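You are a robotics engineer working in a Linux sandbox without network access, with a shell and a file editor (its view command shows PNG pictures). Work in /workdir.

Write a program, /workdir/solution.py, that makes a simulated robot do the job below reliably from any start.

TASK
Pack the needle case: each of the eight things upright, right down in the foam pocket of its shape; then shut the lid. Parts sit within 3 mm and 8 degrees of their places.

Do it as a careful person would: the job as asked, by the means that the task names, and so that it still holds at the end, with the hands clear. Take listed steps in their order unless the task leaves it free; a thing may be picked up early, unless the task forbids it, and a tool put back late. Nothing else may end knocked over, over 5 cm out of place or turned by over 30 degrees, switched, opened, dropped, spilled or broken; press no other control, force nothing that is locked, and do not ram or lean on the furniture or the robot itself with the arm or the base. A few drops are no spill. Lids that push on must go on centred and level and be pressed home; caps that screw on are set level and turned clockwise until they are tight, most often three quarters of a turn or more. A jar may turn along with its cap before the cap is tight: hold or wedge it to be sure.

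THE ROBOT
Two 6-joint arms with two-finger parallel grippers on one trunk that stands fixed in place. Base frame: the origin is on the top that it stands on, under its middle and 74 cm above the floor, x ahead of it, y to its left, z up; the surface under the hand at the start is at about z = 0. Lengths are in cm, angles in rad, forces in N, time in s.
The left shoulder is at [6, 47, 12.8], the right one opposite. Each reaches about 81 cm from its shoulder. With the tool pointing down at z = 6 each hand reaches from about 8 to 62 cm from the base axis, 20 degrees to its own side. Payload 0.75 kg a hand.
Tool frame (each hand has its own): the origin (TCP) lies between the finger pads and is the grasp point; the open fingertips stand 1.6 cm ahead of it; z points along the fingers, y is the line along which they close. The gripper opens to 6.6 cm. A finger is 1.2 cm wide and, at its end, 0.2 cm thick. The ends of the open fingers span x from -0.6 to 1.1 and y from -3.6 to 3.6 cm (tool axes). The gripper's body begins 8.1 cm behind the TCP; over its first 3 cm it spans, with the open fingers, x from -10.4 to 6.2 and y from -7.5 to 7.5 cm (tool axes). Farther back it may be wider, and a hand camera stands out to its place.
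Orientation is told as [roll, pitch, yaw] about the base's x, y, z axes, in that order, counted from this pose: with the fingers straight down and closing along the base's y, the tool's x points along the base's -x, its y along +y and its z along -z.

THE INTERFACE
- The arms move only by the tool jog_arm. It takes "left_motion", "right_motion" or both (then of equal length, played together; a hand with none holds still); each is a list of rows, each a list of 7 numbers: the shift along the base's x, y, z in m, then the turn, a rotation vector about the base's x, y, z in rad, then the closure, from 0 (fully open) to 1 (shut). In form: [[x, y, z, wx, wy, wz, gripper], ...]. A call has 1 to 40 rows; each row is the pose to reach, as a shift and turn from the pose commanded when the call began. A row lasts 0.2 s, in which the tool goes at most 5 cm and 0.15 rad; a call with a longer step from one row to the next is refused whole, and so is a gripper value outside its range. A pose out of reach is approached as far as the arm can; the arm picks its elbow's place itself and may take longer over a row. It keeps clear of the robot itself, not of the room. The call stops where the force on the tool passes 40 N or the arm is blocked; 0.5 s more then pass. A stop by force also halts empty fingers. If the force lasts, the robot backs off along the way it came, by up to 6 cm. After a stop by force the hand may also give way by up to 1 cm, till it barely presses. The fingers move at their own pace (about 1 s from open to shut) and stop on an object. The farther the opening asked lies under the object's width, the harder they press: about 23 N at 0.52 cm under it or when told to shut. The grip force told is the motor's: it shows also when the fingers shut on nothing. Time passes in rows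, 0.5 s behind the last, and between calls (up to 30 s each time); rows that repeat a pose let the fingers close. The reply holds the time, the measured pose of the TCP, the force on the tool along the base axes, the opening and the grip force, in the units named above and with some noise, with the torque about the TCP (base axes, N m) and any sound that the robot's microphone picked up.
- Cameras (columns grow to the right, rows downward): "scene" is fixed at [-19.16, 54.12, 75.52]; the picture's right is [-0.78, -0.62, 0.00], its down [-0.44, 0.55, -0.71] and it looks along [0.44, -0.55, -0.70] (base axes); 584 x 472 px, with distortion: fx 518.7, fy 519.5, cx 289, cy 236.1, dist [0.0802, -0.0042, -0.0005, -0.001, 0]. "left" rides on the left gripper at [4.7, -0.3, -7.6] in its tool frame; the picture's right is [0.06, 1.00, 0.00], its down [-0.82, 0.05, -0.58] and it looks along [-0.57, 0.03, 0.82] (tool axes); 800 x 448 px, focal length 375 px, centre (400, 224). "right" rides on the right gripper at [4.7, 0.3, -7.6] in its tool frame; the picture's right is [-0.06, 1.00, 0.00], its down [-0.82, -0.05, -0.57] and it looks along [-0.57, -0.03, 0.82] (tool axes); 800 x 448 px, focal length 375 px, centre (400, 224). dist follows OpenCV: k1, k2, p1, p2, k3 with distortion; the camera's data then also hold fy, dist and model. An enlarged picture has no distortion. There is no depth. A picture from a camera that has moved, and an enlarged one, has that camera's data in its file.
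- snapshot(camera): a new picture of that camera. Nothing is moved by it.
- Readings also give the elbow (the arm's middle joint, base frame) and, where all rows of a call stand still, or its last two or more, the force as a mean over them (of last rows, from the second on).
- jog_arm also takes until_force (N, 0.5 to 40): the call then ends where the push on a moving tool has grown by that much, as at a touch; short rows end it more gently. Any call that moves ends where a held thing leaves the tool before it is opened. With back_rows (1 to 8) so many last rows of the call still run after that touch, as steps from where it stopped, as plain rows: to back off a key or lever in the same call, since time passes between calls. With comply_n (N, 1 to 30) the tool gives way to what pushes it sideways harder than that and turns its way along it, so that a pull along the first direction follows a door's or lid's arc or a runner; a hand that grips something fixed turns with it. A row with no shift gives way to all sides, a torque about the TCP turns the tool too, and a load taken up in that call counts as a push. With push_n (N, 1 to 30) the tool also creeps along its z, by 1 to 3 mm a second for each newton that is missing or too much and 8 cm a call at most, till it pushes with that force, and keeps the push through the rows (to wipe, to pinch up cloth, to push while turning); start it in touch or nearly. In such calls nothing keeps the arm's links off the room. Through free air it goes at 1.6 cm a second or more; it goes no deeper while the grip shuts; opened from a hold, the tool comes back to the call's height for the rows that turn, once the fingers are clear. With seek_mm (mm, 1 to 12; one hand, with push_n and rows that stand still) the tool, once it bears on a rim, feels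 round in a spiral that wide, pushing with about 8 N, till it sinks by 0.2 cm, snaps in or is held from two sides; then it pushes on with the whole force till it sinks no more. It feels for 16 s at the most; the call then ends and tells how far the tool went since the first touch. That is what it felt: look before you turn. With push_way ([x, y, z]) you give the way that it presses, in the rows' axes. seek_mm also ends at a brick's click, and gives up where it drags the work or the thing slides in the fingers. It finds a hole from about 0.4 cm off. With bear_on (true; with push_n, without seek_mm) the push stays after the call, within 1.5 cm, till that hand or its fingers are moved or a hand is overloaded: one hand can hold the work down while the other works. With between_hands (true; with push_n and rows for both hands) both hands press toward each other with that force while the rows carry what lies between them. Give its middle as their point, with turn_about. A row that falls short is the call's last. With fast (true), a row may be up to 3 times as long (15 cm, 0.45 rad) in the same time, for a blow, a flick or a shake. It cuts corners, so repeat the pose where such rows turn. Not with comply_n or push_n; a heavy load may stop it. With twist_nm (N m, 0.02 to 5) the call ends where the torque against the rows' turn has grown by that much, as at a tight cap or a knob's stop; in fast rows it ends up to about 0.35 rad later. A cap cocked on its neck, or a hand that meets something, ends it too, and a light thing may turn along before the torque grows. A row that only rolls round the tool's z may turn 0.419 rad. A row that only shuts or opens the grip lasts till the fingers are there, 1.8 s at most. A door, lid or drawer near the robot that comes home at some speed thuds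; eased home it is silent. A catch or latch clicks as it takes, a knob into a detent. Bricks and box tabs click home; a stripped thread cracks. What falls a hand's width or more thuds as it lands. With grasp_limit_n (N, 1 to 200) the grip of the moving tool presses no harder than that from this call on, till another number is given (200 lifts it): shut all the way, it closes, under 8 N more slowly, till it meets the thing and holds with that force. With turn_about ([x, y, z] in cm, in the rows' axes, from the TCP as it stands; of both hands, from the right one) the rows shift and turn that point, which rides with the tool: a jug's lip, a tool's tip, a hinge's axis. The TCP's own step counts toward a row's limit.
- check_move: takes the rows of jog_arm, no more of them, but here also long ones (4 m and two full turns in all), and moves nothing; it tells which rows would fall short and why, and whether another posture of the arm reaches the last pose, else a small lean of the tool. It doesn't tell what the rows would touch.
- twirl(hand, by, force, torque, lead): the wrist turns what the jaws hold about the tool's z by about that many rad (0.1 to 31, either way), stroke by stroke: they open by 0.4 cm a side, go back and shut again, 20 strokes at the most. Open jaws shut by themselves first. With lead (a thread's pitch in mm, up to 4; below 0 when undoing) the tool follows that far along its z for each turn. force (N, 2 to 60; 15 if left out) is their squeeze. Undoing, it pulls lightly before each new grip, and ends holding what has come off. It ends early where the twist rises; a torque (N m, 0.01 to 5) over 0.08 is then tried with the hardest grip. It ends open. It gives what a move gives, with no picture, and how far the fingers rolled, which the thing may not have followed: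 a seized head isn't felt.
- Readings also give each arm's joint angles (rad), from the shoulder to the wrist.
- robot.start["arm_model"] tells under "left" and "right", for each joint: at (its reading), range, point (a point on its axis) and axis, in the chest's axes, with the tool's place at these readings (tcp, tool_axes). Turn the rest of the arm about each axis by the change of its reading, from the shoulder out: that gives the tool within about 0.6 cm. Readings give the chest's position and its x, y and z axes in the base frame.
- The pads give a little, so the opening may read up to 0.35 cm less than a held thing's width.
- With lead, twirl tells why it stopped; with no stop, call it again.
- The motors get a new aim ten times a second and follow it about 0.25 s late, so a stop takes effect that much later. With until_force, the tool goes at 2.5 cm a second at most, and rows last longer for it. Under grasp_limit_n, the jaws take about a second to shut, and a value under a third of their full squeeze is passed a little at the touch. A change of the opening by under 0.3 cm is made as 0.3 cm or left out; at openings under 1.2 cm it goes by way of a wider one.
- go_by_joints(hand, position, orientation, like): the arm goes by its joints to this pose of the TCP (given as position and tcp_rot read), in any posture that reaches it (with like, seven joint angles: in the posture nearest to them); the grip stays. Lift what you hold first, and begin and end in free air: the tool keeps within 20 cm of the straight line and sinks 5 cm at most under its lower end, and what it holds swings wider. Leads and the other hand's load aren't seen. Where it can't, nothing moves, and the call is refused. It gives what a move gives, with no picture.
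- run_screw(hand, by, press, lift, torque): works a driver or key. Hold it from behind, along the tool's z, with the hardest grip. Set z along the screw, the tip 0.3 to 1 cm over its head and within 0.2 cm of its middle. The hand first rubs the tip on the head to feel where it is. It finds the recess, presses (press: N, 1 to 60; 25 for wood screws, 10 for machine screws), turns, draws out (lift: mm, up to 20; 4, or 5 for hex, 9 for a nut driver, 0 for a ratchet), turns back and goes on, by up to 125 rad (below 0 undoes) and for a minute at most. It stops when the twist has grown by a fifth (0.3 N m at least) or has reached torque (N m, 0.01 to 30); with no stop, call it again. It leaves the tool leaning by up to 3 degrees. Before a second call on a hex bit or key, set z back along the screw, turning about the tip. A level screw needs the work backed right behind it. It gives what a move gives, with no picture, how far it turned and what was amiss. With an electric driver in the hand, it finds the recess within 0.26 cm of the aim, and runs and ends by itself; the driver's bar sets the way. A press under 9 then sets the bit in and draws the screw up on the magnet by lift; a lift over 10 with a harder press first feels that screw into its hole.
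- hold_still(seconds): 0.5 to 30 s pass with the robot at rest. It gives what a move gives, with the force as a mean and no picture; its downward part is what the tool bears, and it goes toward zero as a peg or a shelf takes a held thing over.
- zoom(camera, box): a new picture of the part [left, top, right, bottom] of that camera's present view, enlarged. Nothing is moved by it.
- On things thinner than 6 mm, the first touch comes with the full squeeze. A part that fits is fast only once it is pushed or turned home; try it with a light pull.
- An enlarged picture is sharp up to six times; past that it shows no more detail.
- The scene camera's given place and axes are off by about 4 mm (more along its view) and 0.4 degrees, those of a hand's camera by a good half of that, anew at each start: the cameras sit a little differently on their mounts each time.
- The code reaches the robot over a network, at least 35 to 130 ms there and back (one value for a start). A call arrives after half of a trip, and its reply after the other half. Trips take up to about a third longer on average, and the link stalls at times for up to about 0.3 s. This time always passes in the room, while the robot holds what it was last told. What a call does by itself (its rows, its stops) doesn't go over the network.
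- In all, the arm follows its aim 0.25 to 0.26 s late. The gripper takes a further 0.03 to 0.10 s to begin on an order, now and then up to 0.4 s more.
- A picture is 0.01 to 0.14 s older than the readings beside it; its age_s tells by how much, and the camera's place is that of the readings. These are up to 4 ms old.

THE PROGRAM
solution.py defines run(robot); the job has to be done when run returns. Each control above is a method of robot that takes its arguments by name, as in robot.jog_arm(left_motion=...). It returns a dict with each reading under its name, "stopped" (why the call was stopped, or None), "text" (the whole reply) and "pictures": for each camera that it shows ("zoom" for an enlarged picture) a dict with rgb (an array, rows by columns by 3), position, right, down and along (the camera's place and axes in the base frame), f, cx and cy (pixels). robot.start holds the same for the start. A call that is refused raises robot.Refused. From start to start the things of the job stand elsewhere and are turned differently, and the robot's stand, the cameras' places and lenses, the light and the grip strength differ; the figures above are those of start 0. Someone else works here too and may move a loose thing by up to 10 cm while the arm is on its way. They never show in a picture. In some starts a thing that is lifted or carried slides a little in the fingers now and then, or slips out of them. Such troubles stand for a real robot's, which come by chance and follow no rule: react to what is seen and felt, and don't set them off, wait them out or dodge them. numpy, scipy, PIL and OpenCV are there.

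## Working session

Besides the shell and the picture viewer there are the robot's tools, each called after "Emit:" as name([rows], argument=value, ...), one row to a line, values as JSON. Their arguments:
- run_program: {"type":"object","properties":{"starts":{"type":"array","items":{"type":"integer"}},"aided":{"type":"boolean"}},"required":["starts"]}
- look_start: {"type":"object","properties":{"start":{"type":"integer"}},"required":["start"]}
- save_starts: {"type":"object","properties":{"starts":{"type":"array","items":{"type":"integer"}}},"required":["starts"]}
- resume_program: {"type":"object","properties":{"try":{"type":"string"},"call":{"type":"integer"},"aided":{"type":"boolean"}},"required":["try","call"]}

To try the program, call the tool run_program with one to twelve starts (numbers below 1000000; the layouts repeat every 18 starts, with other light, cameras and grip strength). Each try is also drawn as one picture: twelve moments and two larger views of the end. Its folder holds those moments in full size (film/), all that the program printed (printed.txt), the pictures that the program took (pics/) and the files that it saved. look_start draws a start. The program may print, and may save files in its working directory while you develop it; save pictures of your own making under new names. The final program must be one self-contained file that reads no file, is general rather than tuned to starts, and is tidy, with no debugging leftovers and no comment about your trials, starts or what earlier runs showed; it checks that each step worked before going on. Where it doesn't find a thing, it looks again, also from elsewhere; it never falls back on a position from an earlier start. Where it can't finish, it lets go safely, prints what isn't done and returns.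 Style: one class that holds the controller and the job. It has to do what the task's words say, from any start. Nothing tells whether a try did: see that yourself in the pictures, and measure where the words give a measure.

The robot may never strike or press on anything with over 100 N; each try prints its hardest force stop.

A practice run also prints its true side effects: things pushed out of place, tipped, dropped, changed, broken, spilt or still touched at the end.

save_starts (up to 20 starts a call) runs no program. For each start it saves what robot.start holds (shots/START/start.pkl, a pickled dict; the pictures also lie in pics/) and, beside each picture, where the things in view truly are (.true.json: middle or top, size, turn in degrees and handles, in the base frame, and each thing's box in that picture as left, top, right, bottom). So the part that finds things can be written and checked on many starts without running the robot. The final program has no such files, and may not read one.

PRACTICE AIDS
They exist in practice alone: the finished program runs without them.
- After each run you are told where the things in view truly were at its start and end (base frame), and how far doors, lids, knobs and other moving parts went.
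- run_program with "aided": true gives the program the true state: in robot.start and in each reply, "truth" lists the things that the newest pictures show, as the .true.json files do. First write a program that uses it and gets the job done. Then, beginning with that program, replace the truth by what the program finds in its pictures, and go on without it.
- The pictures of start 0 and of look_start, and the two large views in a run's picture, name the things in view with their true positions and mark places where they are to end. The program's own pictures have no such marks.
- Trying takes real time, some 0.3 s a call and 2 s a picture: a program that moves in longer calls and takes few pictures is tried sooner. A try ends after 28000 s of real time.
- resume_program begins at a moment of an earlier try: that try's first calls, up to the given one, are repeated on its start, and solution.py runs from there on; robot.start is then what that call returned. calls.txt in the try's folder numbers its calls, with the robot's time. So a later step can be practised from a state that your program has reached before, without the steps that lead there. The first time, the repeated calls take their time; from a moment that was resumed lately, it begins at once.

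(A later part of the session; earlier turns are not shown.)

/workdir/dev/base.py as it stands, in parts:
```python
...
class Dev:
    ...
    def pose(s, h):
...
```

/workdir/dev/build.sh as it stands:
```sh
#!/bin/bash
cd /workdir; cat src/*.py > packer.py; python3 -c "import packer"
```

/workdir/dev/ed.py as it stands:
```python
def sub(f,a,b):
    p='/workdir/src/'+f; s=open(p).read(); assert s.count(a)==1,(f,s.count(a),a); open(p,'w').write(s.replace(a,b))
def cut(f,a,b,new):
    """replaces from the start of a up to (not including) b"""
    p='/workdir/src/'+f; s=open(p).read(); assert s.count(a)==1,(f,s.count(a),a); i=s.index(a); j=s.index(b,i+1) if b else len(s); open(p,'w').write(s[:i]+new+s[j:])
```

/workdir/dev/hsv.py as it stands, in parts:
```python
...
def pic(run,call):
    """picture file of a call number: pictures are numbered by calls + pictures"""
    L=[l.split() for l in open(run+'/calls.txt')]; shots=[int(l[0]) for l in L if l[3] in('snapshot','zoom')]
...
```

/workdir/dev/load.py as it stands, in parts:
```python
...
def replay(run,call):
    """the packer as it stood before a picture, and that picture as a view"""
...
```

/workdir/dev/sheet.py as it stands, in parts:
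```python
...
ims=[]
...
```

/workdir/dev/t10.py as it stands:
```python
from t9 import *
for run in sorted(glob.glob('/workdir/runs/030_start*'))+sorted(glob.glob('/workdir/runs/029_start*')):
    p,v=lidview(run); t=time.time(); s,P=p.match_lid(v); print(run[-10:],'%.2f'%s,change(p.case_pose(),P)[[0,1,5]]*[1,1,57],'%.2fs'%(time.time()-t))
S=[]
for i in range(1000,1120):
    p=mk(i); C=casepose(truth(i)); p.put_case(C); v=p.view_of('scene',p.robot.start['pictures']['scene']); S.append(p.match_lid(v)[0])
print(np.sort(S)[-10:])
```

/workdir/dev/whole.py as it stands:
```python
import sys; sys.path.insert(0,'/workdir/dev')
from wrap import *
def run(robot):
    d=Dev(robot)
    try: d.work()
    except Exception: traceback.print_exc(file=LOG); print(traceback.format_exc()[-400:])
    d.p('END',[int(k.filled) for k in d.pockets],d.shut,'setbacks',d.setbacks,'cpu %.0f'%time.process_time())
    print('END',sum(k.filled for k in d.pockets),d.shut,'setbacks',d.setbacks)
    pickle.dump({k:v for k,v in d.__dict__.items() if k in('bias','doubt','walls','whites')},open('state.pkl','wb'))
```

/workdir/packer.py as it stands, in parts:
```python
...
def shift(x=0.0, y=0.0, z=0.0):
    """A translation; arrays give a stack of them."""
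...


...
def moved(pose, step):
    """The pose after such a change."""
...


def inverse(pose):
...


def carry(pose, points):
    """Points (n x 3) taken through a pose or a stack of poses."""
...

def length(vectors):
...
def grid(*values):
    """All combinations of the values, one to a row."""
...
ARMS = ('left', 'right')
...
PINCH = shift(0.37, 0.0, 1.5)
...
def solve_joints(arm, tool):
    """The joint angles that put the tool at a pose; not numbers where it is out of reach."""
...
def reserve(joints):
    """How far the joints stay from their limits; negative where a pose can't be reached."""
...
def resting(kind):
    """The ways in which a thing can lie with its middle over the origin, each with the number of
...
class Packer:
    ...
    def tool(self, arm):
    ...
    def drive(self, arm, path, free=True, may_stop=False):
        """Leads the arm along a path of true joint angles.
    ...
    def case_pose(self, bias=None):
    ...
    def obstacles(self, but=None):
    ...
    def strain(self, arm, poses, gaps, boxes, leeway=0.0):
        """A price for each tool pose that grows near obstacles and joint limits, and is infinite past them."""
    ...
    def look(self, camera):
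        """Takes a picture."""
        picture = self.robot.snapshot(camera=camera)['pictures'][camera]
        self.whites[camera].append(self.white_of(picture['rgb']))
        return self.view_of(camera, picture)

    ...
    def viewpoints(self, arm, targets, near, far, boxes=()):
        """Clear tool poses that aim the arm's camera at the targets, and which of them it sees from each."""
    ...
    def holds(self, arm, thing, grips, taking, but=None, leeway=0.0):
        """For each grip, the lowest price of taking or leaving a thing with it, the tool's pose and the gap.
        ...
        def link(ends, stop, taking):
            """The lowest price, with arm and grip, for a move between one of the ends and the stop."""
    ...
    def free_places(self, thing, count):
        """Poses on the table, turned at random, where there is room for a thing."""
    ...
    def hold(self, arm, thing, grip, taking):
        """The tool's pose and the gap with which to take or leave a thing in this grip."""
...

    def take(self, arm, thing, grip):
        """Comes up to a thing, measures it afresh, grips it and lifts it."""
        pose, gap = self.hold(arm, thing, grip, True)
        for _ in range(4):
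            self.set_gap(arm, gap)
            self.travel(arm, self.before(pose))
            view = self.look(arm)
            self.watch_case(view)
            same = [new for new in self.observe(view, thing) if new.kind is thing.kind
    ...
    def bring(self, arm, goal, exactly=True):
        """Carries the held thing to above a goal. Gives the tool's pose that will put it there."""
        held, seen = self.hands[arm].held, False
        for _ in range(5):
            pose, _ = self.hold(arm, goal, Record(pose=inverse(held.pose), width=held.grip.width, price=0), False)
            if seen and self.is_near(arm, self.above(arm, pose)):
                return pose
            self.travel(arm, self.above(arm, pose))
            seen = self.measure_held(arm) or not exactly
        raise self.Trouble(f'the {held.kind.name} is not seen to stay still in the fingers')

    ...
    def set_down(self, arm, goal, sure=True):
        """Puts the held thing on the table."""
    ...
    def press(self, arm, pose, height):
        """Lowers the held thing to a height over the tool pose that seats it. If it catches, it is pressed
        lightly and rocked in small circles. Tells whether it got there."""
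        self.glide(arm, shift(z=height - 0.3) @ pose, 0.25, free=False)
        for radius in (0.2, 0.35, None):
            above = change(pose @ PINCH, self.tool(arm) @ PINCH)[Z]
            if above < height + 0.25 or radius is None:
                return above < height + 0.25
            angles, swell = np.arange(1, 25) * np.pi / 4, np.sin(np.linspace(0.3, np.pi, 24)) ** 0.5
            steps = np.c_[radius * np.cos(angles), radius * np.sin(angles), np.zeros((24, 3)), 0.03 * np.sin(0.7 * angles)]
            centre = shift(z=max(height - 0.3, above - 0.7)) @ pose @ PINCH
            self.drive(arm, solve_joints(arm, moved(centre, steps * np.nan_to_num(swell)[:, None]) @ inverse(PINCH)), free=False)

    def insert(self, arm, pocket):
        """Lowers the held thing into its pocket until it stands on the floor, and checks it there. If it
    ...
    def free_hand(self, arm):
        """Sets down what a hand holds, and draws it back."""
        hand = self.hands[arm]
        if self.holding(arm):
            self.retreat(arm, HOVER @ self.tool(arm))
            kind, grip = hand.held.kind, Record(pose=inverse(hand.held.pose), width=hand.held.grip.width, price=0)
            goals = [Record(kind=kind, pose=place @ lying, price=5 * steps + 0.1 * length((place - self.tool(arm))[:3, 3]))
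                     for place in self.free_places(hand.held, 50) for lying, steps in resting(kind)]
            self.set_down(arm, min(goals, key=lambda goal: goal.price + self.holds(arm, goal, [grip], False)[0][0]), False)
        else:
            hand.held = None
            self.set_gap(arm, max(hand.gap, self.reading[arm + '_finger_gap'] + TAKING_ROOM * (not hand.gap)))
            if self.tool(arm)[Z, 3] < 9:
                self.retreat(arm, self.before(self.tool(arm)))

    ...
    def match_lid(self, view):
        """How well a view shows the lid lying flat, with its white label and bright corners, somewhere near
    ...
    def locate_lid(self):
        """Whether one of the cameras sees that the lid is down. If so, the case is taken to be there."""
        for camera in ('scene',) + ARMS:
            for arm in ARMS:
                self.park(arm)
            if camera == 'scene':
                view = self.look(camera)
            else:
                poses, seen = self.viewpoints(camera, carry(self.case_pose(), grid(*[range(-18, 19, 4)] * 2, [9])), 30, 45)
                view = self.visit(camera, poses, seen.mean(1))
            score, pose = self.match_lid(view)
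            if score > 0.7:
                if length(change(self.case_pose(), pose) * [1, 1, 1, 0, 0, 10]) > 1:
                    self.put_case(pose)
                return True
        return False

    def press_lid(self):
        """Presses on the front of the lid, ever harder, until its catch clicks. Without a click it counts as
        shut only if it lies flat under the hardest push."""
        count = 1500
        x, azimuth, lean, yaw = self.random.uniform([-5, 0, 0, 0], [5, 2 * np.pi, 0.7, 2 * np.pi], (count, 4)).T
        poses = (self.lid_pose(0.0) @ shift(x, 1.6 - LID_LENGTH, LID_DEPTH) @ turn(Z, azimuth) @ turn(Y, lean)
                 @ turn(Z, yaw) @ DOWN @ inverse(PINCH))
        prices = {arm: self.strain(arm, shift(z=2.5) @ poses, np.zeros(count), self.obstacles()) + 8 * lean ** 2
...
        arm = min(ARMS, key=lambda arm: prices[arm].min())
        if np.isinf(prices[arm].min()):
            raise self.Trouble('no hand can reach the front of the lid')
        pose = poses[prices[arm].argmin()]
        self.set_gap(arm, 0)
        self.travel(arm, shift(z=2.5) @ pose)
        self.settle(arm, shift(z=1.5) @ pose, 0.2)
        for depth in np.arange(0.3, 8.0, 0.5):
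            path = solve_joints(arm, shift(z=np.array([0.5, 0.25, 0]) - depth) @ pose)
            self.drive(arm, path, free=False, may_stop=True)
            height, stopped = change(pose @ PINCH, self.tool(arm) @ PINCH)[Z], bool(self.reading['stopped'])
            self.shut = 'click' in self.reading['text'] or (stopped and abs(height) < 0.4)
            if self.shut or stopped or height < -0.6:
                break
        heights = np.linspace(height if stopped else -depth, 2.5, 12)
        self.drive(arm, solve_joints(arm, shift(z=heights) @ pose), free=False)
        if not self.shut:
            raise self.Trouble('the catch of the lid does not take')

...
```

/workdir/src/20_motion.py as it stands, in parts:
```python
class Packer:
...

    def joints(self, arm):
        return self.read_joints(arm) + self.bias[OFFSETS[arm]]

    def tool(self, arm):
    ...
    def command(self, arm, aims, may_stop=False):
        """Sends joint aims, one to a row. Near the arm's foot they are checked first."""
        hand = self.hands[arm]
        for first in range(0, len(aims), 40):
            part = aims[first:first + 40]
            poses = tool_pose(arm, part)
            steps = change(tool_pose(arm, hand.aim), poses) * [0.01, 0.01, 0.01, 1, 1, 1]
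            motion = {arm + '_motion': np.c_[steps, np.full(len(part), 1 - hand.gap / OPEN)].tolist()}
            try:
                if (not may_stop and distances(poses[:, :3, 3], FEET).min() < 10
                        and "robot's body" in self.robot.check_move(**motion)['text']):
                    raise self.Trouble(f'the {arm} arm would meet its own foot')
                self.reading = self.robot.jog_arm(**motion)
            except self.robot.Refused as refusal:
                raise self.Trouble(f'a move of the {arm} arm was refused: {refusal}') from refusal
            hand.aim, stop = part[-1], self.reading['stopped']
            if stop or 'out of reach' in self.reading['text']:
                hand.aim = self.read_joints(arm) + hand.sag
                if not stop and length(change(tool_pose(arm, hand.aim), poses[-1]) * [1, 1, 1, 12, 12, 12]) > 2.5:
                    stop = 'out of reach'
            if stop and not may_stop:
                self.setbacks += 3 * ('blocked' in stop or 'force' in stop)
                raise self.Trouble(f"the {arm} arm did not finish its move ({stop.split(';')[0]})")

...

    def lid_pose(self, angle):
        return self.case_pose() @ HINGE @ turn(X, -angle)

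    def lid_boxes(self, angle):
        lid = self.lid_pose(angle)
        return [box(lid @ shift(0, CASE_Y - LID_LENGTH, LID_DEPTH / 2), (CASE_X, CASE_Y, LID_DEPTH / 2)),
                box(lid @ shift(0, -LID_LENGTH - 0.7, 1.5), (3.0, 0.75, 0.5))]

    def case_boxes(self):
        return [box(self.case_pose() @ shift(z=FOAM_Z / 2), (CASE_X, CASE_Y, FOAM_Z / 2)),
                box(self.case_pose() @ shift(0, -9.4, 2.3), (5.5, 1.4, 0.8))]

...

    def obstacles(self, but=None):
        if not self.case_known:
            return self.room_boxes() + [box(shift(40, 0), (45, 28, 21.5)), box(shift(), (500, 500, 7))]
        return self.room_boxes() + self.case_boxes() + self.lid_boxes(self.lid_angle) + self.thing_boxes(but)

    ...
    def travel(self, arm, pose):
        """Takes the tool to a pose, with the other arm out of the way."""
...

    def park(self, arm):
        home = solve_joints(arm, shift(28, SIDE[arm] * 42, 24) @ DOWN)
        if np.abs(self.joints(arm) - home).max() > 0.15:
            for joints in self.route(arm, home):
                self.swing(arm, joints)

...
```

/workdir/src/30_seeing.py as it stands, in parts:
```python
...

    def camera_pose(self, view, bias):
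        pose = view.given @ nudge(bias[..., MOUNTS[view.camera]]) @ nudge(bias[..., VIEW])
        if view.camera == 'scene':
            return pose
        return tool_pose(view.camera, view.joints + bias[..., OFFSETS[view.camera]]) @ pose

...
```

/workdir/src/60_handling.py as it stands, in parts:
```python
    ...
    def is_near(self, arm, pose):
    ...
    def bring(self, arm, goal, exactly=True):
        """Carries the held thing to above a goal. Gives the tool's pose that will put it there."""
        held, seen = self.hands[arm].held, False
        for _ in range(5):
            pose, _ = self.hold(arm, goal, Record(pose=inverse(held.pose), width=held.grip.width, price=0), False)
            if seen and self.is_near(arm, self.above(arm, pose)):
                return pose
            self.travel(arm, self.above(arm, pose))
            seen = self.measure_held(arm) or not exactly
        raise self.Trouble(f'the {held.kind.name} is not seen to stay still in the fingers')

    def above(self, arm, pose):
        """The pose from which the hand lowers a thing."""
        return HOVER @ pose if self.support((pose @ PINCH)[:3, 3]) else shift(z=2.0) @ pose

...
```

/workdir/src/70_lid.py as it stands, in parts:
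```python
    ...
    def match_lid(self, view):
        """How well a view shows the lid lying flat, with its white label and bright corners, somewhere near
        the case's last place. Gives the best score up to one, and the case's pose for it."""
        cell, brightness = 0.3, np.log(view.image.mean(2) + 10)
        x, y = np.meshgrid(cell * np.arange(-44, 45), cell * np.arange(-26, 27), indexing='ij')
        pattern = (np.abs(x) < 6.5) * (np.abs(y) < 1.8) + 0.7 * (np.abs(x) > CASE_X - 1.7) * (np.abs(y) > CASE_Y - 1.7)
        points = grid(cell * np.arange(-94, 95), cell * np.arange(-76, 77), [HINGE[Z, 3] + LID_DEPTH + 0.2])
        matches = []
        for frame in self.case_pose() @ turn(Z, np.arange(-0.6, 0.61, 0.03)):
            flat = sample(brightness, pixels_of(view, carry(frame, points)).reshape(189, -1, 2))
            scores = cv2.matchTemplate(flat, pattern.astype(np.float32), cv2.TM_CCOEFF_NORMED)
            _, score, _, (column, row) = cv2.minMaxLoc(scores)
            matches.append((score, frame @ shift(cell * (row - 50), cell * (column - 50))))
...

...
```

Emit:
run_program(starts=[1002,1009,1102,1171], aided=true)

```text
start 1002: the program ran to its end; ended at 164 s after 48 calls; force stops 0; side effects: none; picture: runs/035_start1002/film.png
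truly, at the start (base frame, cm): needle case middle [24.3, 0.2, 2.3], turned 1.0 degrees; record weight middle [20.6, -29.6, 2.0], turned -54.0 degrees; record centre middle [44.3, 3.9, 1.3], turned 145.0 degrees; record centre middle [34.0, -26.6, 1.3], turned -153.0 degrees; stylus cleaner bottle middle [52.5, 10.3, 2.8], turned -71.0 degrees; record brush middle [15.4, -16.3, 1.7], turned 166.0 degrees; stylus box middle [17.7, 23.2, 1.7], turned -151.0 degrees; stylus box middle [34.9, -32.9, 1.7], turned 108.0 degrees; music drive middle [28.0, 26.5, 2.2], turned 172.0 degrees; needle case lid middle [24.0, 15.4, 11.6], turned to 110.0 degrees (shut 0.0, open 110.0)
truly, at the end (base frame, cm): needle case middle [24.3, 0.2, 2.3], turned 1.0 degrees; record weight middle [20.6, -29.6, 2.0], turned -54.0 degrees; record centre middle [44.3, 3.9, 1.3], turned 145.0 degrees; record centre middle [34.0, -26.6, 1.3], turned -153.0 degrees; stylus cleaner bottle middle [52.5, 10.3, 2.8], turned -71.0 degrees; record brush middle [15.4, -16.3, 1.7], turned 166.0 degrees; stylus box middle [17.7, 23.2, 1.7], turned -151.0 degrees; stylus box middle [34.9, -32.9, 1.7], turned 108.0 degrees; music drive middle [28.0, 26.5, 2.2], turned 172.0 degrees; needle case lid middle [24.3, 1.5, 7.3], turned to -0.0 degrees (shut 0.0, open 110.0)
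truly, parts that move: needle case lid turns from 0 (shut) to 110 (open) degrees: 110 at the start, -0 to 110 on the way, -0 at the end
LID True scene 0.92 [0.   0.   1.71] 13/8.33C |

start 1009: the program ran to its end; ended at 162 s after 50 calls; force stops 0; side effects: none; picture: runs/035_start1009/film.png
truly, at the start (base frame, cm): needle case middle [33.1, -2.3, 2.3], turned -89.0 degrees; record weight middle [27.2, -22.3, 2.0], turned 57.0 degrees; record centre middle [35.5, 35.5, 1.3], turned 64.0 degrees; record centre middle [28.5, -38.1, 1.3], turned 25.0 degrees; stylus cleaner bottle middle [18.7, 14.4, 2.8], turned 114.0 degrees; record brush middle [47.6, -24.0, 1.7], turned 16.0 degrees; stylus box middle [58.0, 18.2, 1.7], turned 25.0 degrees; stylus box middle [45.8, -38.9, 1.7], turned -32.0 degrees; music drive middle [50.6, 7.9, 2.2], turned -178.0 degrees; needle case lid middle [48.3, -1.9, 11.6], turned to 110.0 degrees (shut 0.0, open 110.0)
truly, at the end (base frame, cm): needle case middle [33.1, -2.3, 2.3], turned -89.0 degrees; record weight middle [27.2, -22.3, 2.0], turned 57.0 degrees; record centre middle [35.5, 35.5, 1.3], turned 64.0 degrees; record centre middle [28.5, -38.1, 1.3], turned 25.0 degrees; stylus cleaner bottle middle [18.7, 14.4, 2.8], turned 114.0 degrees; record brush middle [47.6, -24.0, 1.7], turned 16.0 degrees; stylus box middle [58.0, 18.2, 1.7], turned 25.0 degrees; stylus box middle [45.8, -38.9, 1.7], turned -32.0 degrees; music drive middle [50.6, 7.9, 2.2], turned -178.0 degrees; needle case lid middle [34.4, -2.3, 7.3], turned to -0.0 degrees (shut 0.0, open 110.0)
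truly, parts that move: needle case lid turns from 0 (shut) to 110 (open) degrees: 110 at the start, -0 to 110 on the way, -0 at the end
LID True scene 0.39 [ -0.95   5.92 -29.07] left 0.74 [ 0.32 -0.28  1.71] 12/8.37C |

start 1102: the program ran to its end; ended at 162 s after 51 calls; force stops 0; side effects: none; picture: runs/035_start1102/film.png
truly, at the start (base frame, cm): needle case middle [22.9, -1.2, 2.3], turned -158.0 degrees; record weight middle [40.1, -42.3, 2.0], turned -163.0 degrees; record centre middle [38.9, 20.9, 1.3], turned -167.0 degrees; stylus cleaner bottle middle [23.8, 37.8, 2.8], turned -161.0 degrees; record brush middle [49.3, -9.8, 1.7], turned 84.0 degrees; stylus box middle [44.7, 32.5, 1.7], turned -119.0 degrees; stylus box middle [44.8, -26.4, 1.7], turned -36.0 degrees; music drive middle [50.7, 23.2, 2.2], turned 139.0 degrees; needle case lid middle [28.7, -15.3, 11.6], turned to 110.0 degrees (shut 0.0, open 110.0)
truly, at the end (base frame, cm): needle case middle [22.9, -1.2, 2.3], turned -158.0 degrees; record weight middle [40.1, -42.3, 2.0], turned -163.0 degrees; record centre middle [38.9, 20.9, 1.3], turned -167.0 degrees; record centre middle [28.0, -45.1, 1.3], turned -135.0 degrees; stylus cleaner bottle middle [23.8, 37.8, 2.8], turned -161.0 degrees; record brush middle [49.3, -9.8, 1.7], turned 84.0 degrees; stylus box middle [44.7, 32.5, 1.7], turned -119.0 degrees; stylus box middle [44.8, -26.4, 1.7], turned -36.0 degrees; music drive middle [50.7, 23.2, 2.2], turned 139.0 degrees; needle case lid middle [23.4, -2.4, 7.3], turned to -0.0 degrees (shut 0.0, open 110.0)
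truly, parts that move: needle case lid turns from 0 (shut) to 110 (open) degrees: 110 at the start, -0 to 110 on the way, -0 at the end
LID True scene 0.55 [ 0.52 -0.43  1.71] left 0.84 [ 0.24 -0.55  1.71] 17/8.88 18/8.45C |

start 1171: the program ran to its end; ended at 146 s after 44 calls; force stops 0; side effects: none; picture: runs/035_start1171/film.png
truly, at the start (base frame, cm): needle case middle [33.1, -2.3, 2.3], turned -89.0 degrees; record weight middle [27.2, -22.3, 2.0], turned 57.0 degrees; record centre middle [35.5, 35.5, 1.3], turned 64.0 degrees; record centre middle [28.5, -38.1, 1.3], turned 25.0 degrees; stylus cleaner bottle middle [18.7, 14.4, 2.8], turned 114.0 degrees; record brush middle [47.6, -24.0, 1.7], turned 16.0 degrees; stylus box middle [58.0, 18.2, 1.7], turned 25.0 degrees; stylus box middle [45.8, -38.9, 1.7], turned -32.0 degrees; music drive middle [50.6, 7.9, 2.2], turned -178.0 degrees; needle case lid middle [48.3, -1.9, 11.6], turned to 110.0 degrees (shut 0.0, open 110.0)
truly, at the end (base frame, cm): needle case middle [33.1, -2.3, 2.3], turned -89.0 degrees; record weight middle [27.2, -22.3, 2.0], turned 57.0 degrees; record centre middle [35.5, 35.5, 1.3], turned 64.0 degrees; record centre middle [28.5, -38.1, 1.3], turned 25.0 degrees; stylus cleaner bottle middle [18.7, 14.4, 2.8], turned 114.0 degrees; record brush middle [47.6, -24.0, 1.7], turned 16.0 degrees; stylus box middle [58.0, 18.2, 1.7], turned 25.0 degrees; stylus box middle [45.8, -38.9, 1.7], turned -32.0 degrees; music drive middle [50.6, 7.9, 2.2], turned -178.0 degrees; needle case lid middle [34.4, -2.3, 7.3], turned to -0.0 degrees (shut 0.0, open 110.0)
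truly, parts that move: needle case lid turns from 0 (shut) to 110 (open) degrees: 110 at the start, -0 to 110 on the way, -0 at the end
LID True scene 0.88 [ 0.32 -0.28  1.71] 10/8.34C |
```

```bash
cd /workdir && python3 - <<'E'
import sys; sys.path.insert(0,'dev')
from ed import *
sub('70_lid.py','''            scores = cv2.matchTemplate(flat, pattern.astype(np.float32), cv2.TM_CCOEFF_NORMED)''','''            flat = cv2.morphologyEx(flat, cv2.MORPH_CLOSE, np.ones((3, 3)))
            scores = cv2.matchTemplate(flat, pattern.astype(np.float32), cv2.TM_CCOEFF_NORMED)''')
E
bash dev/build.sh; cd dev; python3 t10.py | awk '{printf "%s %s; ", $1,$2} END{print; print $0}' | tail -2 | cut -c1-600; ls ../runs/035_start1009/pics | tail -4;  ls ../runs/035_start1102/pics | tail -4
```

```text
_start1001 0.92; _start1002 0.94; _start1003 0.92; _start1004 0.92; _start1005 0.92; _start1006 0.92; _start1007 0.91; _start1008 0.92; _start1010 0.82; _start1051 0.89; _start1100 0.92; 030_start5 0.94; _start1009 0.38; _start1048 0.93; _start1100 0.93; _start1101 0.94; _start1102 0.59; _start1171 0.94; [0.4 0.4; [0.4  0.4  0.41 0.41 0.42 0.42 0.44 0.46 0.48 0.53]
[0.4  0.4  0.41 0.41 0.42 0.42 0.44 0.46 0.48 0.53]
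053_scene.json
053_scene.png
056_left.json
056_left.png
053_scene.json
053_scene.png
057_left.json
057_left.png
```

```bash
cd /workdir/dev && python3 - <<'E'
from load import *
for run,c in (('035_start1009',56),('035_start1102',57)):
    p,D,v=replay(run,c); print(p.match_lid(v)[0])
E
cd ..; python3 dev/sheet.py v/a.jpg 2 600 runs/035_start1009/pics/056_left.png runs/035_start1102/pics/057_left.png
```

```text
Traceback (most recent call last):
  File "<stdin>", line 3, in <module>
  File "/workdir/dev/load.py", line 16, in replay
    p,D=load(f,start); S=pickle.load(open(run+'/state.pkl','rb')); p.whites=S.get('whites') or {k:[w] for k,w in S['white'].items()}
                                     ~~~~^^^^^^^^^^^^^^^^^^^^^^^
FileNotFoundError: [Errno 2] No such file or directory: '/workdir/runs/035_start1009/state.pkl'
```

View /workdir/v/a.jpg

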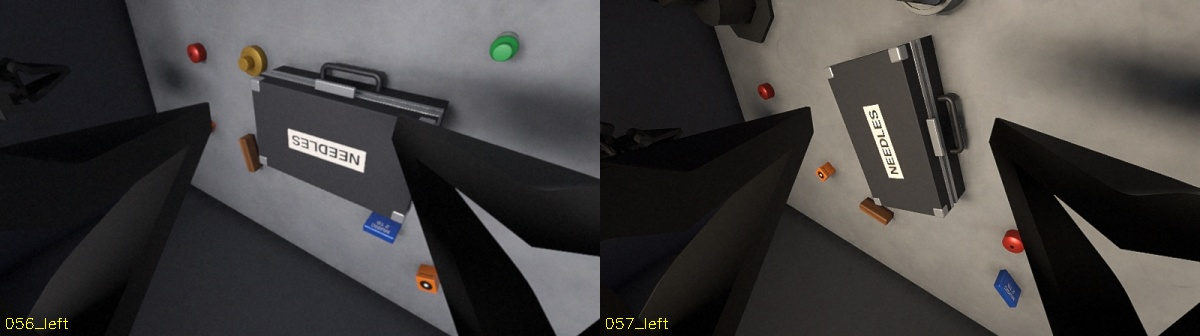

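```bash
cd /workdir && sed -i 's/S=pickle.load(open(run+.\/state.pkl.,.rb.)); p.whites=.*$/p.whites=pickle.load(open(run+"\/state.pkl","rb"))["whites"] if os.path.exists(run+"\/state.pkl") else p.whites/' dev/load.py && cat > dev/t11.py <<'E'
from load import *
for run,c in (('035_start1009',56),('035_start1102',57)):
    p,D,v=replay(run,c); print(p.match_lid(v)[0])
E
cd dev; python3 t11.py; cd ..; python3 - <<'E'
import sys; sys.path.insert(0,'dev')
from ed import *
sub('70_lid.py','np.log(view.image.mean(2) + 10)','view.image.mean(2)')
E
bash dev/build.sh; cd dev; python3 t11.py;  python3 t10.py | awk '{printf "%s %s; ", $1,$2} END{print; print $0}' | tail -2 | cut -c1-600
```

```text
_start1001 0.93; _start1002 0.94; _start1003 0.93; _start1004 0.92; _start1005 0.92; _start1006 0.93; _start1007 0.92; _start1008 0.92; _start1010 0.88; _start1051 0.91; _start1100 0.92; 030_start5 0.94; _start1009 0.40; _start1048 0.93; _start1100 0.93; _start1101 0.93; _start1102 0.78; _start1171 0.93; [0.45 0.46; [0.45 0.46 0.47 0.48 0.5  0.5  0.51 0.53 0.59 0.6 ]
[0.45 0.46 0.47 0.48 0.5  0.5  0.51 0.53 0.59 0.6 ]Traceback (most recent call last):
  File "/workdir/dev/t11.py", line 3, in <module>
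    p,D,v=replay(run,c); print(p.match_lid(v)[0])
          ~~~~~~^^^^^^^
  File "/workdir/dev/load.py", line 17, in replay
    F=pic(run,call); J=json.load(open(F[:-4]+'.json')); P=dict(J,rgb=cv2.imread(F)[:,:,::-1].copy()); arm=D['arm']
  File "/workdir/dev/hsv.py", line 5, in pic
    F=sorted(glob.glob(run+'/pics/*.png'),key=lambda f:int(os.path.basename(f).split('_')[0]))[3:]; return F[shots.index(call)]
                                                                                                             ~~~~~~~~~~~^^^^^^
ValueError: 56 is not in list
Traceback (most recent call last):
  File "/workdir/dev/t11.py", line 3, in <module>
    p,D,v=replay(run,c); print(p.match_lid(v)[0])
          ~~~~~~^^^^^^^
  File "/workdir/dev/load.py", line 17, in replay
    F=pic(run,call); J=json.load(open(F[:-4]+'.json')); P=dict(J,rgb=cv2.imread(F)[:,:,::-1].copy()); arm=D['arm']
  File "/workdir/dev/hsv.py", line 5, in pic
    F=sorted(glob.glob(run+'/pics/*.png'),key=lambda f:int(os.path.basename(f).split('_')[0]))[3:]; return F[shots.index(call)]
                                                                                                             ~~~~~~~~~~~^^^^^^
ValueError: 56 is not in list
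```

```bash
cd /workdir/dev; cat > t11.py <<'E'
from load import *
for run in ('035_start1009','035_start1102'):
    c=[int(l.split()[0]) for l in open('/workdir/runs/'+run+'/calls.txt') if 'snapshot' in l][-1]
    p,D,v=replay(run,c); print(p.match_lid(v)[0])
E
python3 t11.py
```

```text
0.8926496505737305
0.8968294262886047
```

```bash
cd /workdir && sed -i 's/if score > 0.7:\n                if length/XX/' src/70_lid.py && python3 - <<'E'
import sys; sys.path.insert(0,'dev')
from ed import *
sub('70_lid.py','            if score > 0.7:','            if score > 0.75:')
E
bash dev/build.sh; sed -n 318,350p packer.py; awk 'length>120{print FILENAME": "FNR": "length": "$0}' src/*.py; wc -l packer.py; python3 -m pyflakes packer.py 2>&1 | head; python3 -m pycodestyle --version 2>&1 | head -1
```

```text
           (BOTTLE, shift(9.8, 3.8, 1.2)), (BRUSH, shift(-7.4, -3.7, 2.6)), (STYLUS_BOX, shift(0.4, -3.5, 2.6)),
           (STYLUS_BOX, shift(5.4, -3.5, 2.6)), (DRIVE, shift(10.3, -3.2, 1.8) @ turn(Z, np.pi / 2))]


def rectangle(half_x, half_y, count):
    """Points along the sides of a rectangle, and the outward normals there."""
    normals = np.repeat([[1.0, 0, 0], [0, 1, 0], [-1, 0, 0], [0, -1, 0]], count, 0)
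    along = np.tile(np.linspace(-0.82, 0.82, count), 4)[:, None] * np.cross([0, 0, 1], normals)
    return (normals + along) * [half_x, half_y, 0], normals


def pocket_edge(kind):
    """Points round the floor of the pocket for a thing, and the outward normals there."""
    if kind.turns == ROUND:
        return lathe((kind.half[X] + CLEARANCE, 0)), lathe((1, 0))
    return rectangle(*kind.half[:2] + CLEARANCE, 9)


def pocket_margin(kind, points):
    """How far points lie within the pocket's walls, seen from above."""
    if kind.turns == ROUND:
        return kind.half[X] + CLEARANCE - length(points[..., :2])
    return (kind.half[:2] + CLEARANCE - np.abs(points[..., :2])).min(-1)


# ---------------------------------------------------------------------------------------------- calibration

# The unknowns: joint offsets, camera mounts, the case's x, y and yaw, and what is amiss in a single view.
OFFSETS = {'left': slice(0, 6), 'right': slice(6, 12)}
MOUNTS = {'left': slice(12, 18), 'right': slice(18, 24), 'scene': slice(24, 30)}
CASE, VIEW = slice(30, 33), slice(33, 39)
VIEW_SPREAD = np.array([0.04] * 3 + [0.0012] * 3)
SPREAD = np.r_[[0.02, 0.01, 0.01, 0.04, 0.025, 0.04] * 2, ([0.3] * 3 + [0.005] * 3) * 2, [0.6] * 3, [0.008] * 3,
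src/10_pictures.py: 17: 121:     return np.c_[(np.atleast_2d(pixels) - view.centre) / view.focal, np.ones(np.size(pixels) // 2)] @ view.pose[:3, :3].T
src/50_plan.py: 38: 126:         best = min((Record(price=(takes[arm] + gives[arm]).min(), arm=arm, thing=thing, pocket=pocket, goal=seat, direct=True,
src/50_plan.py: 65: 122:                 price = 6 + first + min(link(gives, stop, True)[0], 30 * (steps + 1) + handy / 2 if steps_now else np.inf)
src/60_handling.py: 133: 123:             steps = np.c_[radius * np.cos(angles), radius * np.sin(angles), np.zeros((24, 3)), 0.03 * np.sin(0.7 * angles)]
src/60_handling.py: 135: 129:             self.drive(arm, solve_joints(arm, moved(centre, steps * np.nan_to_num(swell)[:, None]) @ inverse(PINCH)), free=False)
src/60_handling.py: 191: 123:             goals = [Record(kind=kind, pose=place @ lying, price=5 * steps + 0.1 * length((place - self.tool(arm))[:3, 3]))
src/60_handling.py: 193: 123:             self.set_down(arm, min(goals, key=lambda goal: goal.price + self.holds(arm, goal, [grip], False)[0][0]), False)
src/70_lid.py: 8: 123:         leans = self.random.normal(size=(2, count, 1, 6)) * self.random.uniform(0, 0.6, (count, 1, 1)) * [0, 0, 0, 1, 1, 0]
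src/70_lid.py: 57: 123:                 poses, seen = self.viewpoints(camera, carry(self.case_pose(), grid(*[range(-18, 19, 4)] * 2, [9])), 30, 45)
src/70_lid.py: 74: 127:                   + 0.3 * np.abs(x) + np.where(reserve(solve_joints(arm, shift(z=-8) @ poses)) > 0, 0, np.inf) for arm in ARMS}
1751 packer.py
python3.13: No module named pyflakes
python3.13: No module named pycodestyle
```

```bash
cd /workdir && python3 - <<'E'
import sys; sys.path.insert(0,'dev')
from ed import *
sub('10_pictures.py','''    return np.c_[(np.atleast_2d(pixels) - view.centre) / view.focal, np.ones(np.size(pixels) // 2)] @ view.pose[:3, :3].T
''','''    slopes = (np.atleast_2d(pixels) - view.centre) / view.focal
    return np.c_[slopes, np.ones(len(slopes))] @ view.pose[:3, :3].T
''')
sub('50_plan.py','''        best = min((Record(price=(takes[arm] + gives[arm]).min(), arm=arm, thing=thing, pocket=pocket, goal=seat, direct=True,
                           grip=kind.grips[(takes[arm] + gives[arm]).argmin()]) for arm in ARMS),
                   key=lambda move: move.price)
''','''        direct = {arm: takes[arm] + gives[arm] for arm in ARMS}
        arm = min(ARMS, key=lambda arm: direct[arm].min())
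        best = Record(price=direct[arm].min(), arm=arm, thing=thing, pocket=pocket, goal=seat, direct=True,
                      grip=kind.grips[direct[arm].argmin()])
''')
sub('50_plan.py','''                price = 6 + first + min(link(gives, stop, True)[0], 30 * (steps + 1) + handy / 2 if steps_now else np.inf)
''','''                onward = 30 * (steps + 1) + handy / 2 if steps_now else np.inf
                price = 6 + first + min(link(gives, stop, True)[0], onward)
''')
sub('60_handling.py','''            angles, swell = np.arange(1, 25) * np.pi / 4, np.sin(np.linspace(0.3, np.pi, 24)) ** 0.5
            steps = np.c_[radius * np.cos(angles), radius * np.sin(angles), np.zeros((24, 3)), 0.03 * np.sin(0.7 * angles)]
            centre = shift(z=max(height - 0.3, above - 0.7)) @ pose @ PINCH
            self.drive(arm, solve_joints(arm, moved(centre, steps * np.nan_to_num(swell)[:, None]) @ inverse(PINCH)), free=False)
''','''            angles, swell = np.arange(1, 25) * np.pi / 4, np.sqrt(np.abs(np.sin(np.linspace(0.3, np.pi, 24))))
            steps = swell[:, None] * np.c_[radius * np.cos(angles), radius * np.sin(angles), np.zeros((24, 3)),
                                           0.03 * np.sin(0.7 * angles)]
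            centre = shift(z=max(height - 0.3, above - 0.7)) @ pose @ PINCH
            self.drive(arm, solve_joints(arm, moved(centre, steps) @ inverse(PINCH)), free=False)
''')
sub('60_handling.py','''            kind, grip = hand.held.kind, Record(pose=inverse(hand.held.pose), width=hand.held.grip.width, price=0)
            goals = [Record(kind=kind, pose=place @ lying, price=5 * steps + 0.1 * length((place - self.tool(arm))[:3, 3]))
                     for place in self.free_places(hand.held, 50) for lying, steps in resting(kind)]
            self.set_down(arm, min(goals, key=lambda goal: goal.price + self.holds(arm, goal, [grip], False)[0][0]), False)
''','''            kind, grip, here = hand.held.kind, self.present_grip(arm), self.tool(arm)[:3, 3]
            goals = [Record(kind=kind, pose=place @ lying, price=5 * steps + 0.1 * length(place[:3, 3] - here))
                     for place in self.free_places(hand.held, 50) for lying, steps in resting(kind)]
            goal = min(goals, key=lambda goal: goal.price + self.holds(arm, goal, [grip], False)[0][0])
            self.set_down(arm, goal, sure=False)
''')
sub('60_handling.py','self.hold(arm, goal, Record(pose=inverse(held.pose), width=held.grip.width, price=0), False)','self.hold(arm, goal, self.present_grip(arm), False)')
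sub('60_handling.py','''    def take(self, arm, thing, grip):''','''    def present_grip(self, arm):
        """The grip that a hand really has on what it holds."""
        held = self.hands[arm].held
        return Record(pose=inverse(held.pose), width=held.grip.width, price=0)

    def take(self, arm, thing, grip):''')
sub('70_lid.py','''        leans = self.random.normal(size=(2, count, 1, 6)) * self.random.uniform(0, 0.6, (count, 1, 1)) * [0, 0, 0, 1, 1, 0]
''','''        leans = self.random.normal(size=(2, count, 1, 6)) * [0, 0, 0, 1, 1, 0]
        leans *= self.random.uniform(0, 0.6, (count, 1, 1))
''')
sub('70_lid.py','''                poses, seen = self.viewpoints(camera, carry(self.case_pose(), grid(*[range(-18, 19, 4)] * 2, [9])), 30, 45)
''','''                targets = carry(self.case_pose(), grid(range(-18, 19, 4), range(-14, 15, 4), [9]))
                poses, seen = self.viewpoints(camera, targets, 30, 45)
''')
sub('70_lid.py','''        prices = {arm: self.strain(arm, shift(z=2.5) @ poses, np.zeros(count), self.obstacles()) + 8 * lean ** 2
                  + 0.3 * np.abs(x) + np.where(reserve(solve_joints(arm, shift(z=-8) @ poses)) > 0, 0, np.inf) for arm in ARMS}
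''','''        prices = {arm: self.strain(arm, shift(z=2.5) @ poses, np.zeros(count), self.obstacles())
                  + np.where(reserve(solve_joints(arm, shift(z=-8) @ poses)) > 0, 0, np.inf)
                  + 8 * lean ** 2 + 0.3 * np.abs(x) for arm in ARMS}
''')
E
bash dev/build.sh; awk 'length>120{print FILENAME": "FNR": "length}' src/*.py
python3 - <<'E'
import ast,re
s=open('/workdir/packer.py').read(); t=ast.parse(s)
names=set()
for n in ast.walk(t):
    if isinstance(n,(ast.FunctionDef,)): names.add(n.name)
for n in t.body:
    if isinstance(n,ast.Assign):
        for x in ast.walk(n.targets[0]):
            if isinstance(x,ast.Name): names.add(x.id)
print('unused',[n for n in names if len(re.findall(r'\b'+n+r'\b',s))<2])
print('nodoc',[n.name for n in ast.walk(t) if isinstance(n,ast.FunctionDef) and not ast.get_docstring(n)])
for f in ast.walk(t):
    if isinstance(f,ast.FunctionDef):
        st={x.id for x in ast.walk(f) if isinstance(x,ast.Name) and isinstance(x.ctx,ast.Store)}|{a.arg for a in f.args.args}
        ld={x.id for x in ast.walk(f) if isinstance(x,ast.Name) and isinstance(x.ctx,ast.Load)}
        u=st-ld-{'_','self'}
        if u: print(f.name,u)
E
```

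```text
unused ['__init__']
nodoc ['inverse', 'length', 'circle', 'tool_pose', 'middle', 'thing_box', 'sample', 'run', '__init__', 'joints', 'tool', 'case_pose', 'lid_pose', 'lid_boxes', 'case_boxes', 'thing_boxes', 'obstacles', 'park', 'camera_of', 'camera_pose', 'is_near', 'holding', 'price', 'match', 'place', 'rank', 'place', 'roughly', 'finely']
above {'arm'}
```

```bash
cd /workdir && python3 - <<'E'
import sys; sys.path.insert(0,'dev')
from ed import *
sub('60_handling.py','''            if seen and self.is_near(arm, self.above(arm, pose)):
                return pose
            self.travel(arm, self.above(arm, pose))''','''            if seen and self.is_near(arm, self.above(pose)):
                return pose
            self.travel(arm, self.above(pose))''')
sub('60_handling.py','def above(self, arm, pose):','def above(self, pose):')
sub('20_motion.py','''    def joints(self, arm):
''','''    def joints(self, arm):
        """The true joint angles, as far as they are calibrated."""
''')
sub('20_motion.py','''    def obstacles(self, but=None):
''','''    def obstacles(self, but=None):
        """All boxes to keep clear of; until the case is found, also all the room that it could take up."""
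''')
sub('20_motion.py','''    def park(self, arm):
''','''    def park(self, arm):
        """Takes the hand up to its own side of the table."""
''')
sub('20_motion.py','''    def lid_pose(self, angle):
''','''    def lid_pose(self, angle):
        """The lid's frame: on the hinge, with -y toward its front and z out of its top."""
''')
sub('20_motion.py','''    def lid_boxes(self, angle):
''','''    def lid_boxes(self, angle):
        """The lid and its catch."""
''')
sub('20_motion.py','''    def case_boxes(self):
''','''    def case_boxes(self):
        """The case and its handle."""
''')
sub('20_motion.py','''        """Sends joint aims, one to a row. Near the arm's foot they are checked first."""''','''        """Sends joint aims, one to a row; near the arm's foot they are checked first. A move that ends early
        is trouble, unless it may stop."""''')
sub('30_seeing.py','''    def camera_pose(self, view, bias):
''','''    def camera_pose(self, view, bias):
        """Where the camera of a view was, for these values of the unknowns."""
''')
E
bash dev/build.sh; cat dev/odd.py; cat dev/faults.py; cp dev/whole.py solution.py; df -h /workdir | tail -1; du -sh runs shots
```

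```text
import sys,re,glob
for run in sys.argv[1:]:
  for d in sorted(glob.glob(f'/workdir/runs/{run}*'),key=lambda d:(d.split('_')[0],int(d.split('start')[1].split('_')[0]))):
    print('#',d.split('/')[-1]); last=''
    for l in open(d+'/log.txt'):
        l=l.rstrip()
        if 'MOVE' in l: last=l
        n=[float(x) for x in re.findall(r'-?\d+\.\d*',l)]
        odd=any(w in l for w in('STOPPED','DROP','Setback','LID 1','TRUECASE','EXAMINE','SLIP','False','WRONG','RELAY',' at ','Traceback','Error','thud','reach','END','Not done','UP[')) 
        if 'Setback: dropped' in l or ' at fall' in l or 'every row' in l or ' at command' in l or 'case scene' in l: odd=False
        if '] case ' in l and int(l[1:l.index(']')])<60: odd=False
        if ' held ' in l and 'err' in l:
            e=[float(x) for x in l.split('err [')[1].split(']')[0].split()]; odd|=max(abs(e[0]),abs(e[1]))>.17
        if ' obs ' in l and odd: l=l.split('(')[0].rsplit(' ',1)[0]+' '+' '.join(x for x in re.findall(r'\w+\([^)]*\)',l) if any(w in x for w in('WRONG','UP','?')))
        if odd:
            if last and last!=l: print('  ',last[:70])
            last=''; print('  ',re.sub(r' +',' ',l)[:170])
import sys,os; sys.path.insert(0,'/workdir/dev')
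from wrap import *
class Fall(Dev):
    """practice only: lets things fall into their own pockets"""
    def press(s,arm,pose,height):
        k=s.hands[arm].held.kind; s.done=getattr(s,'done',set())
        if k.name not in s.done and k in (WEIGHT,CENTRE,BOTTLE,BRUSH):
            s.done.add(k.name); s.p('DROP',short(k)); s.set_gap(arm,s.reading[arm+'_finger_gap']+1.2); s.robot.hold_still(seconds=1)
            s.glide(arm,shift(z=6)@s.tool(arm)); s.set_gap(arm,0); raise s.Trouble('dropped')
        return super().press(arm,pose,height)
class Shift(Dev):
    """practice only: makes the belief about the case wrong"""
    def take(s,arm,thing,grip):
        s.n=getattr(s,'n',0)+1
        if s.n==2: s.bias[CASE]+=[4,-3,.17]; s.p('DROP case belief')
        super().take(arm,thing,grip)
    def bring(s,*a,**k):
        if s.n==5: s.n+=1; s.bias[CASE]+=[-2,2,0]; s.p('DROP case belief')
        if s.n==8: s.n+=1; s.bias[CASE]+=[.8,.5,.05]; s.p('DROP case belief')
        return super().bring(*a,**k)
def run(robot):
    n=int(os.getcwd().split('start')[-1].split('/')[0]) if 'start' in os.getcwd() else 0
    d={1100:Fall,1103:Fall,1101:Shift,1102:Shift}.get(n,Dev)(robot); print(type(d).__name__)
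    try: d.work()
    except Exception: traceback.print_exc(file=LOG); print(traceback.format_exc()[-400:])
    d.p('END',[int(k.filled) for k in d.pockets],d.shut,'setbacks',d.setbacks,'cpu %.0f'%time.process_time())
    print('END',sum(k.filled for k in d.pockets),d.shut,'setbacks',d.setbacks)
    pickle.dump({k:v for k,v in d.__dict__.items() if k in('bias','doubt','walls','whites')},open('state.pkl','wb'))
/dev/vda        252G  5.8G   76G   8% /
3.4G	runs
807M	shots
```

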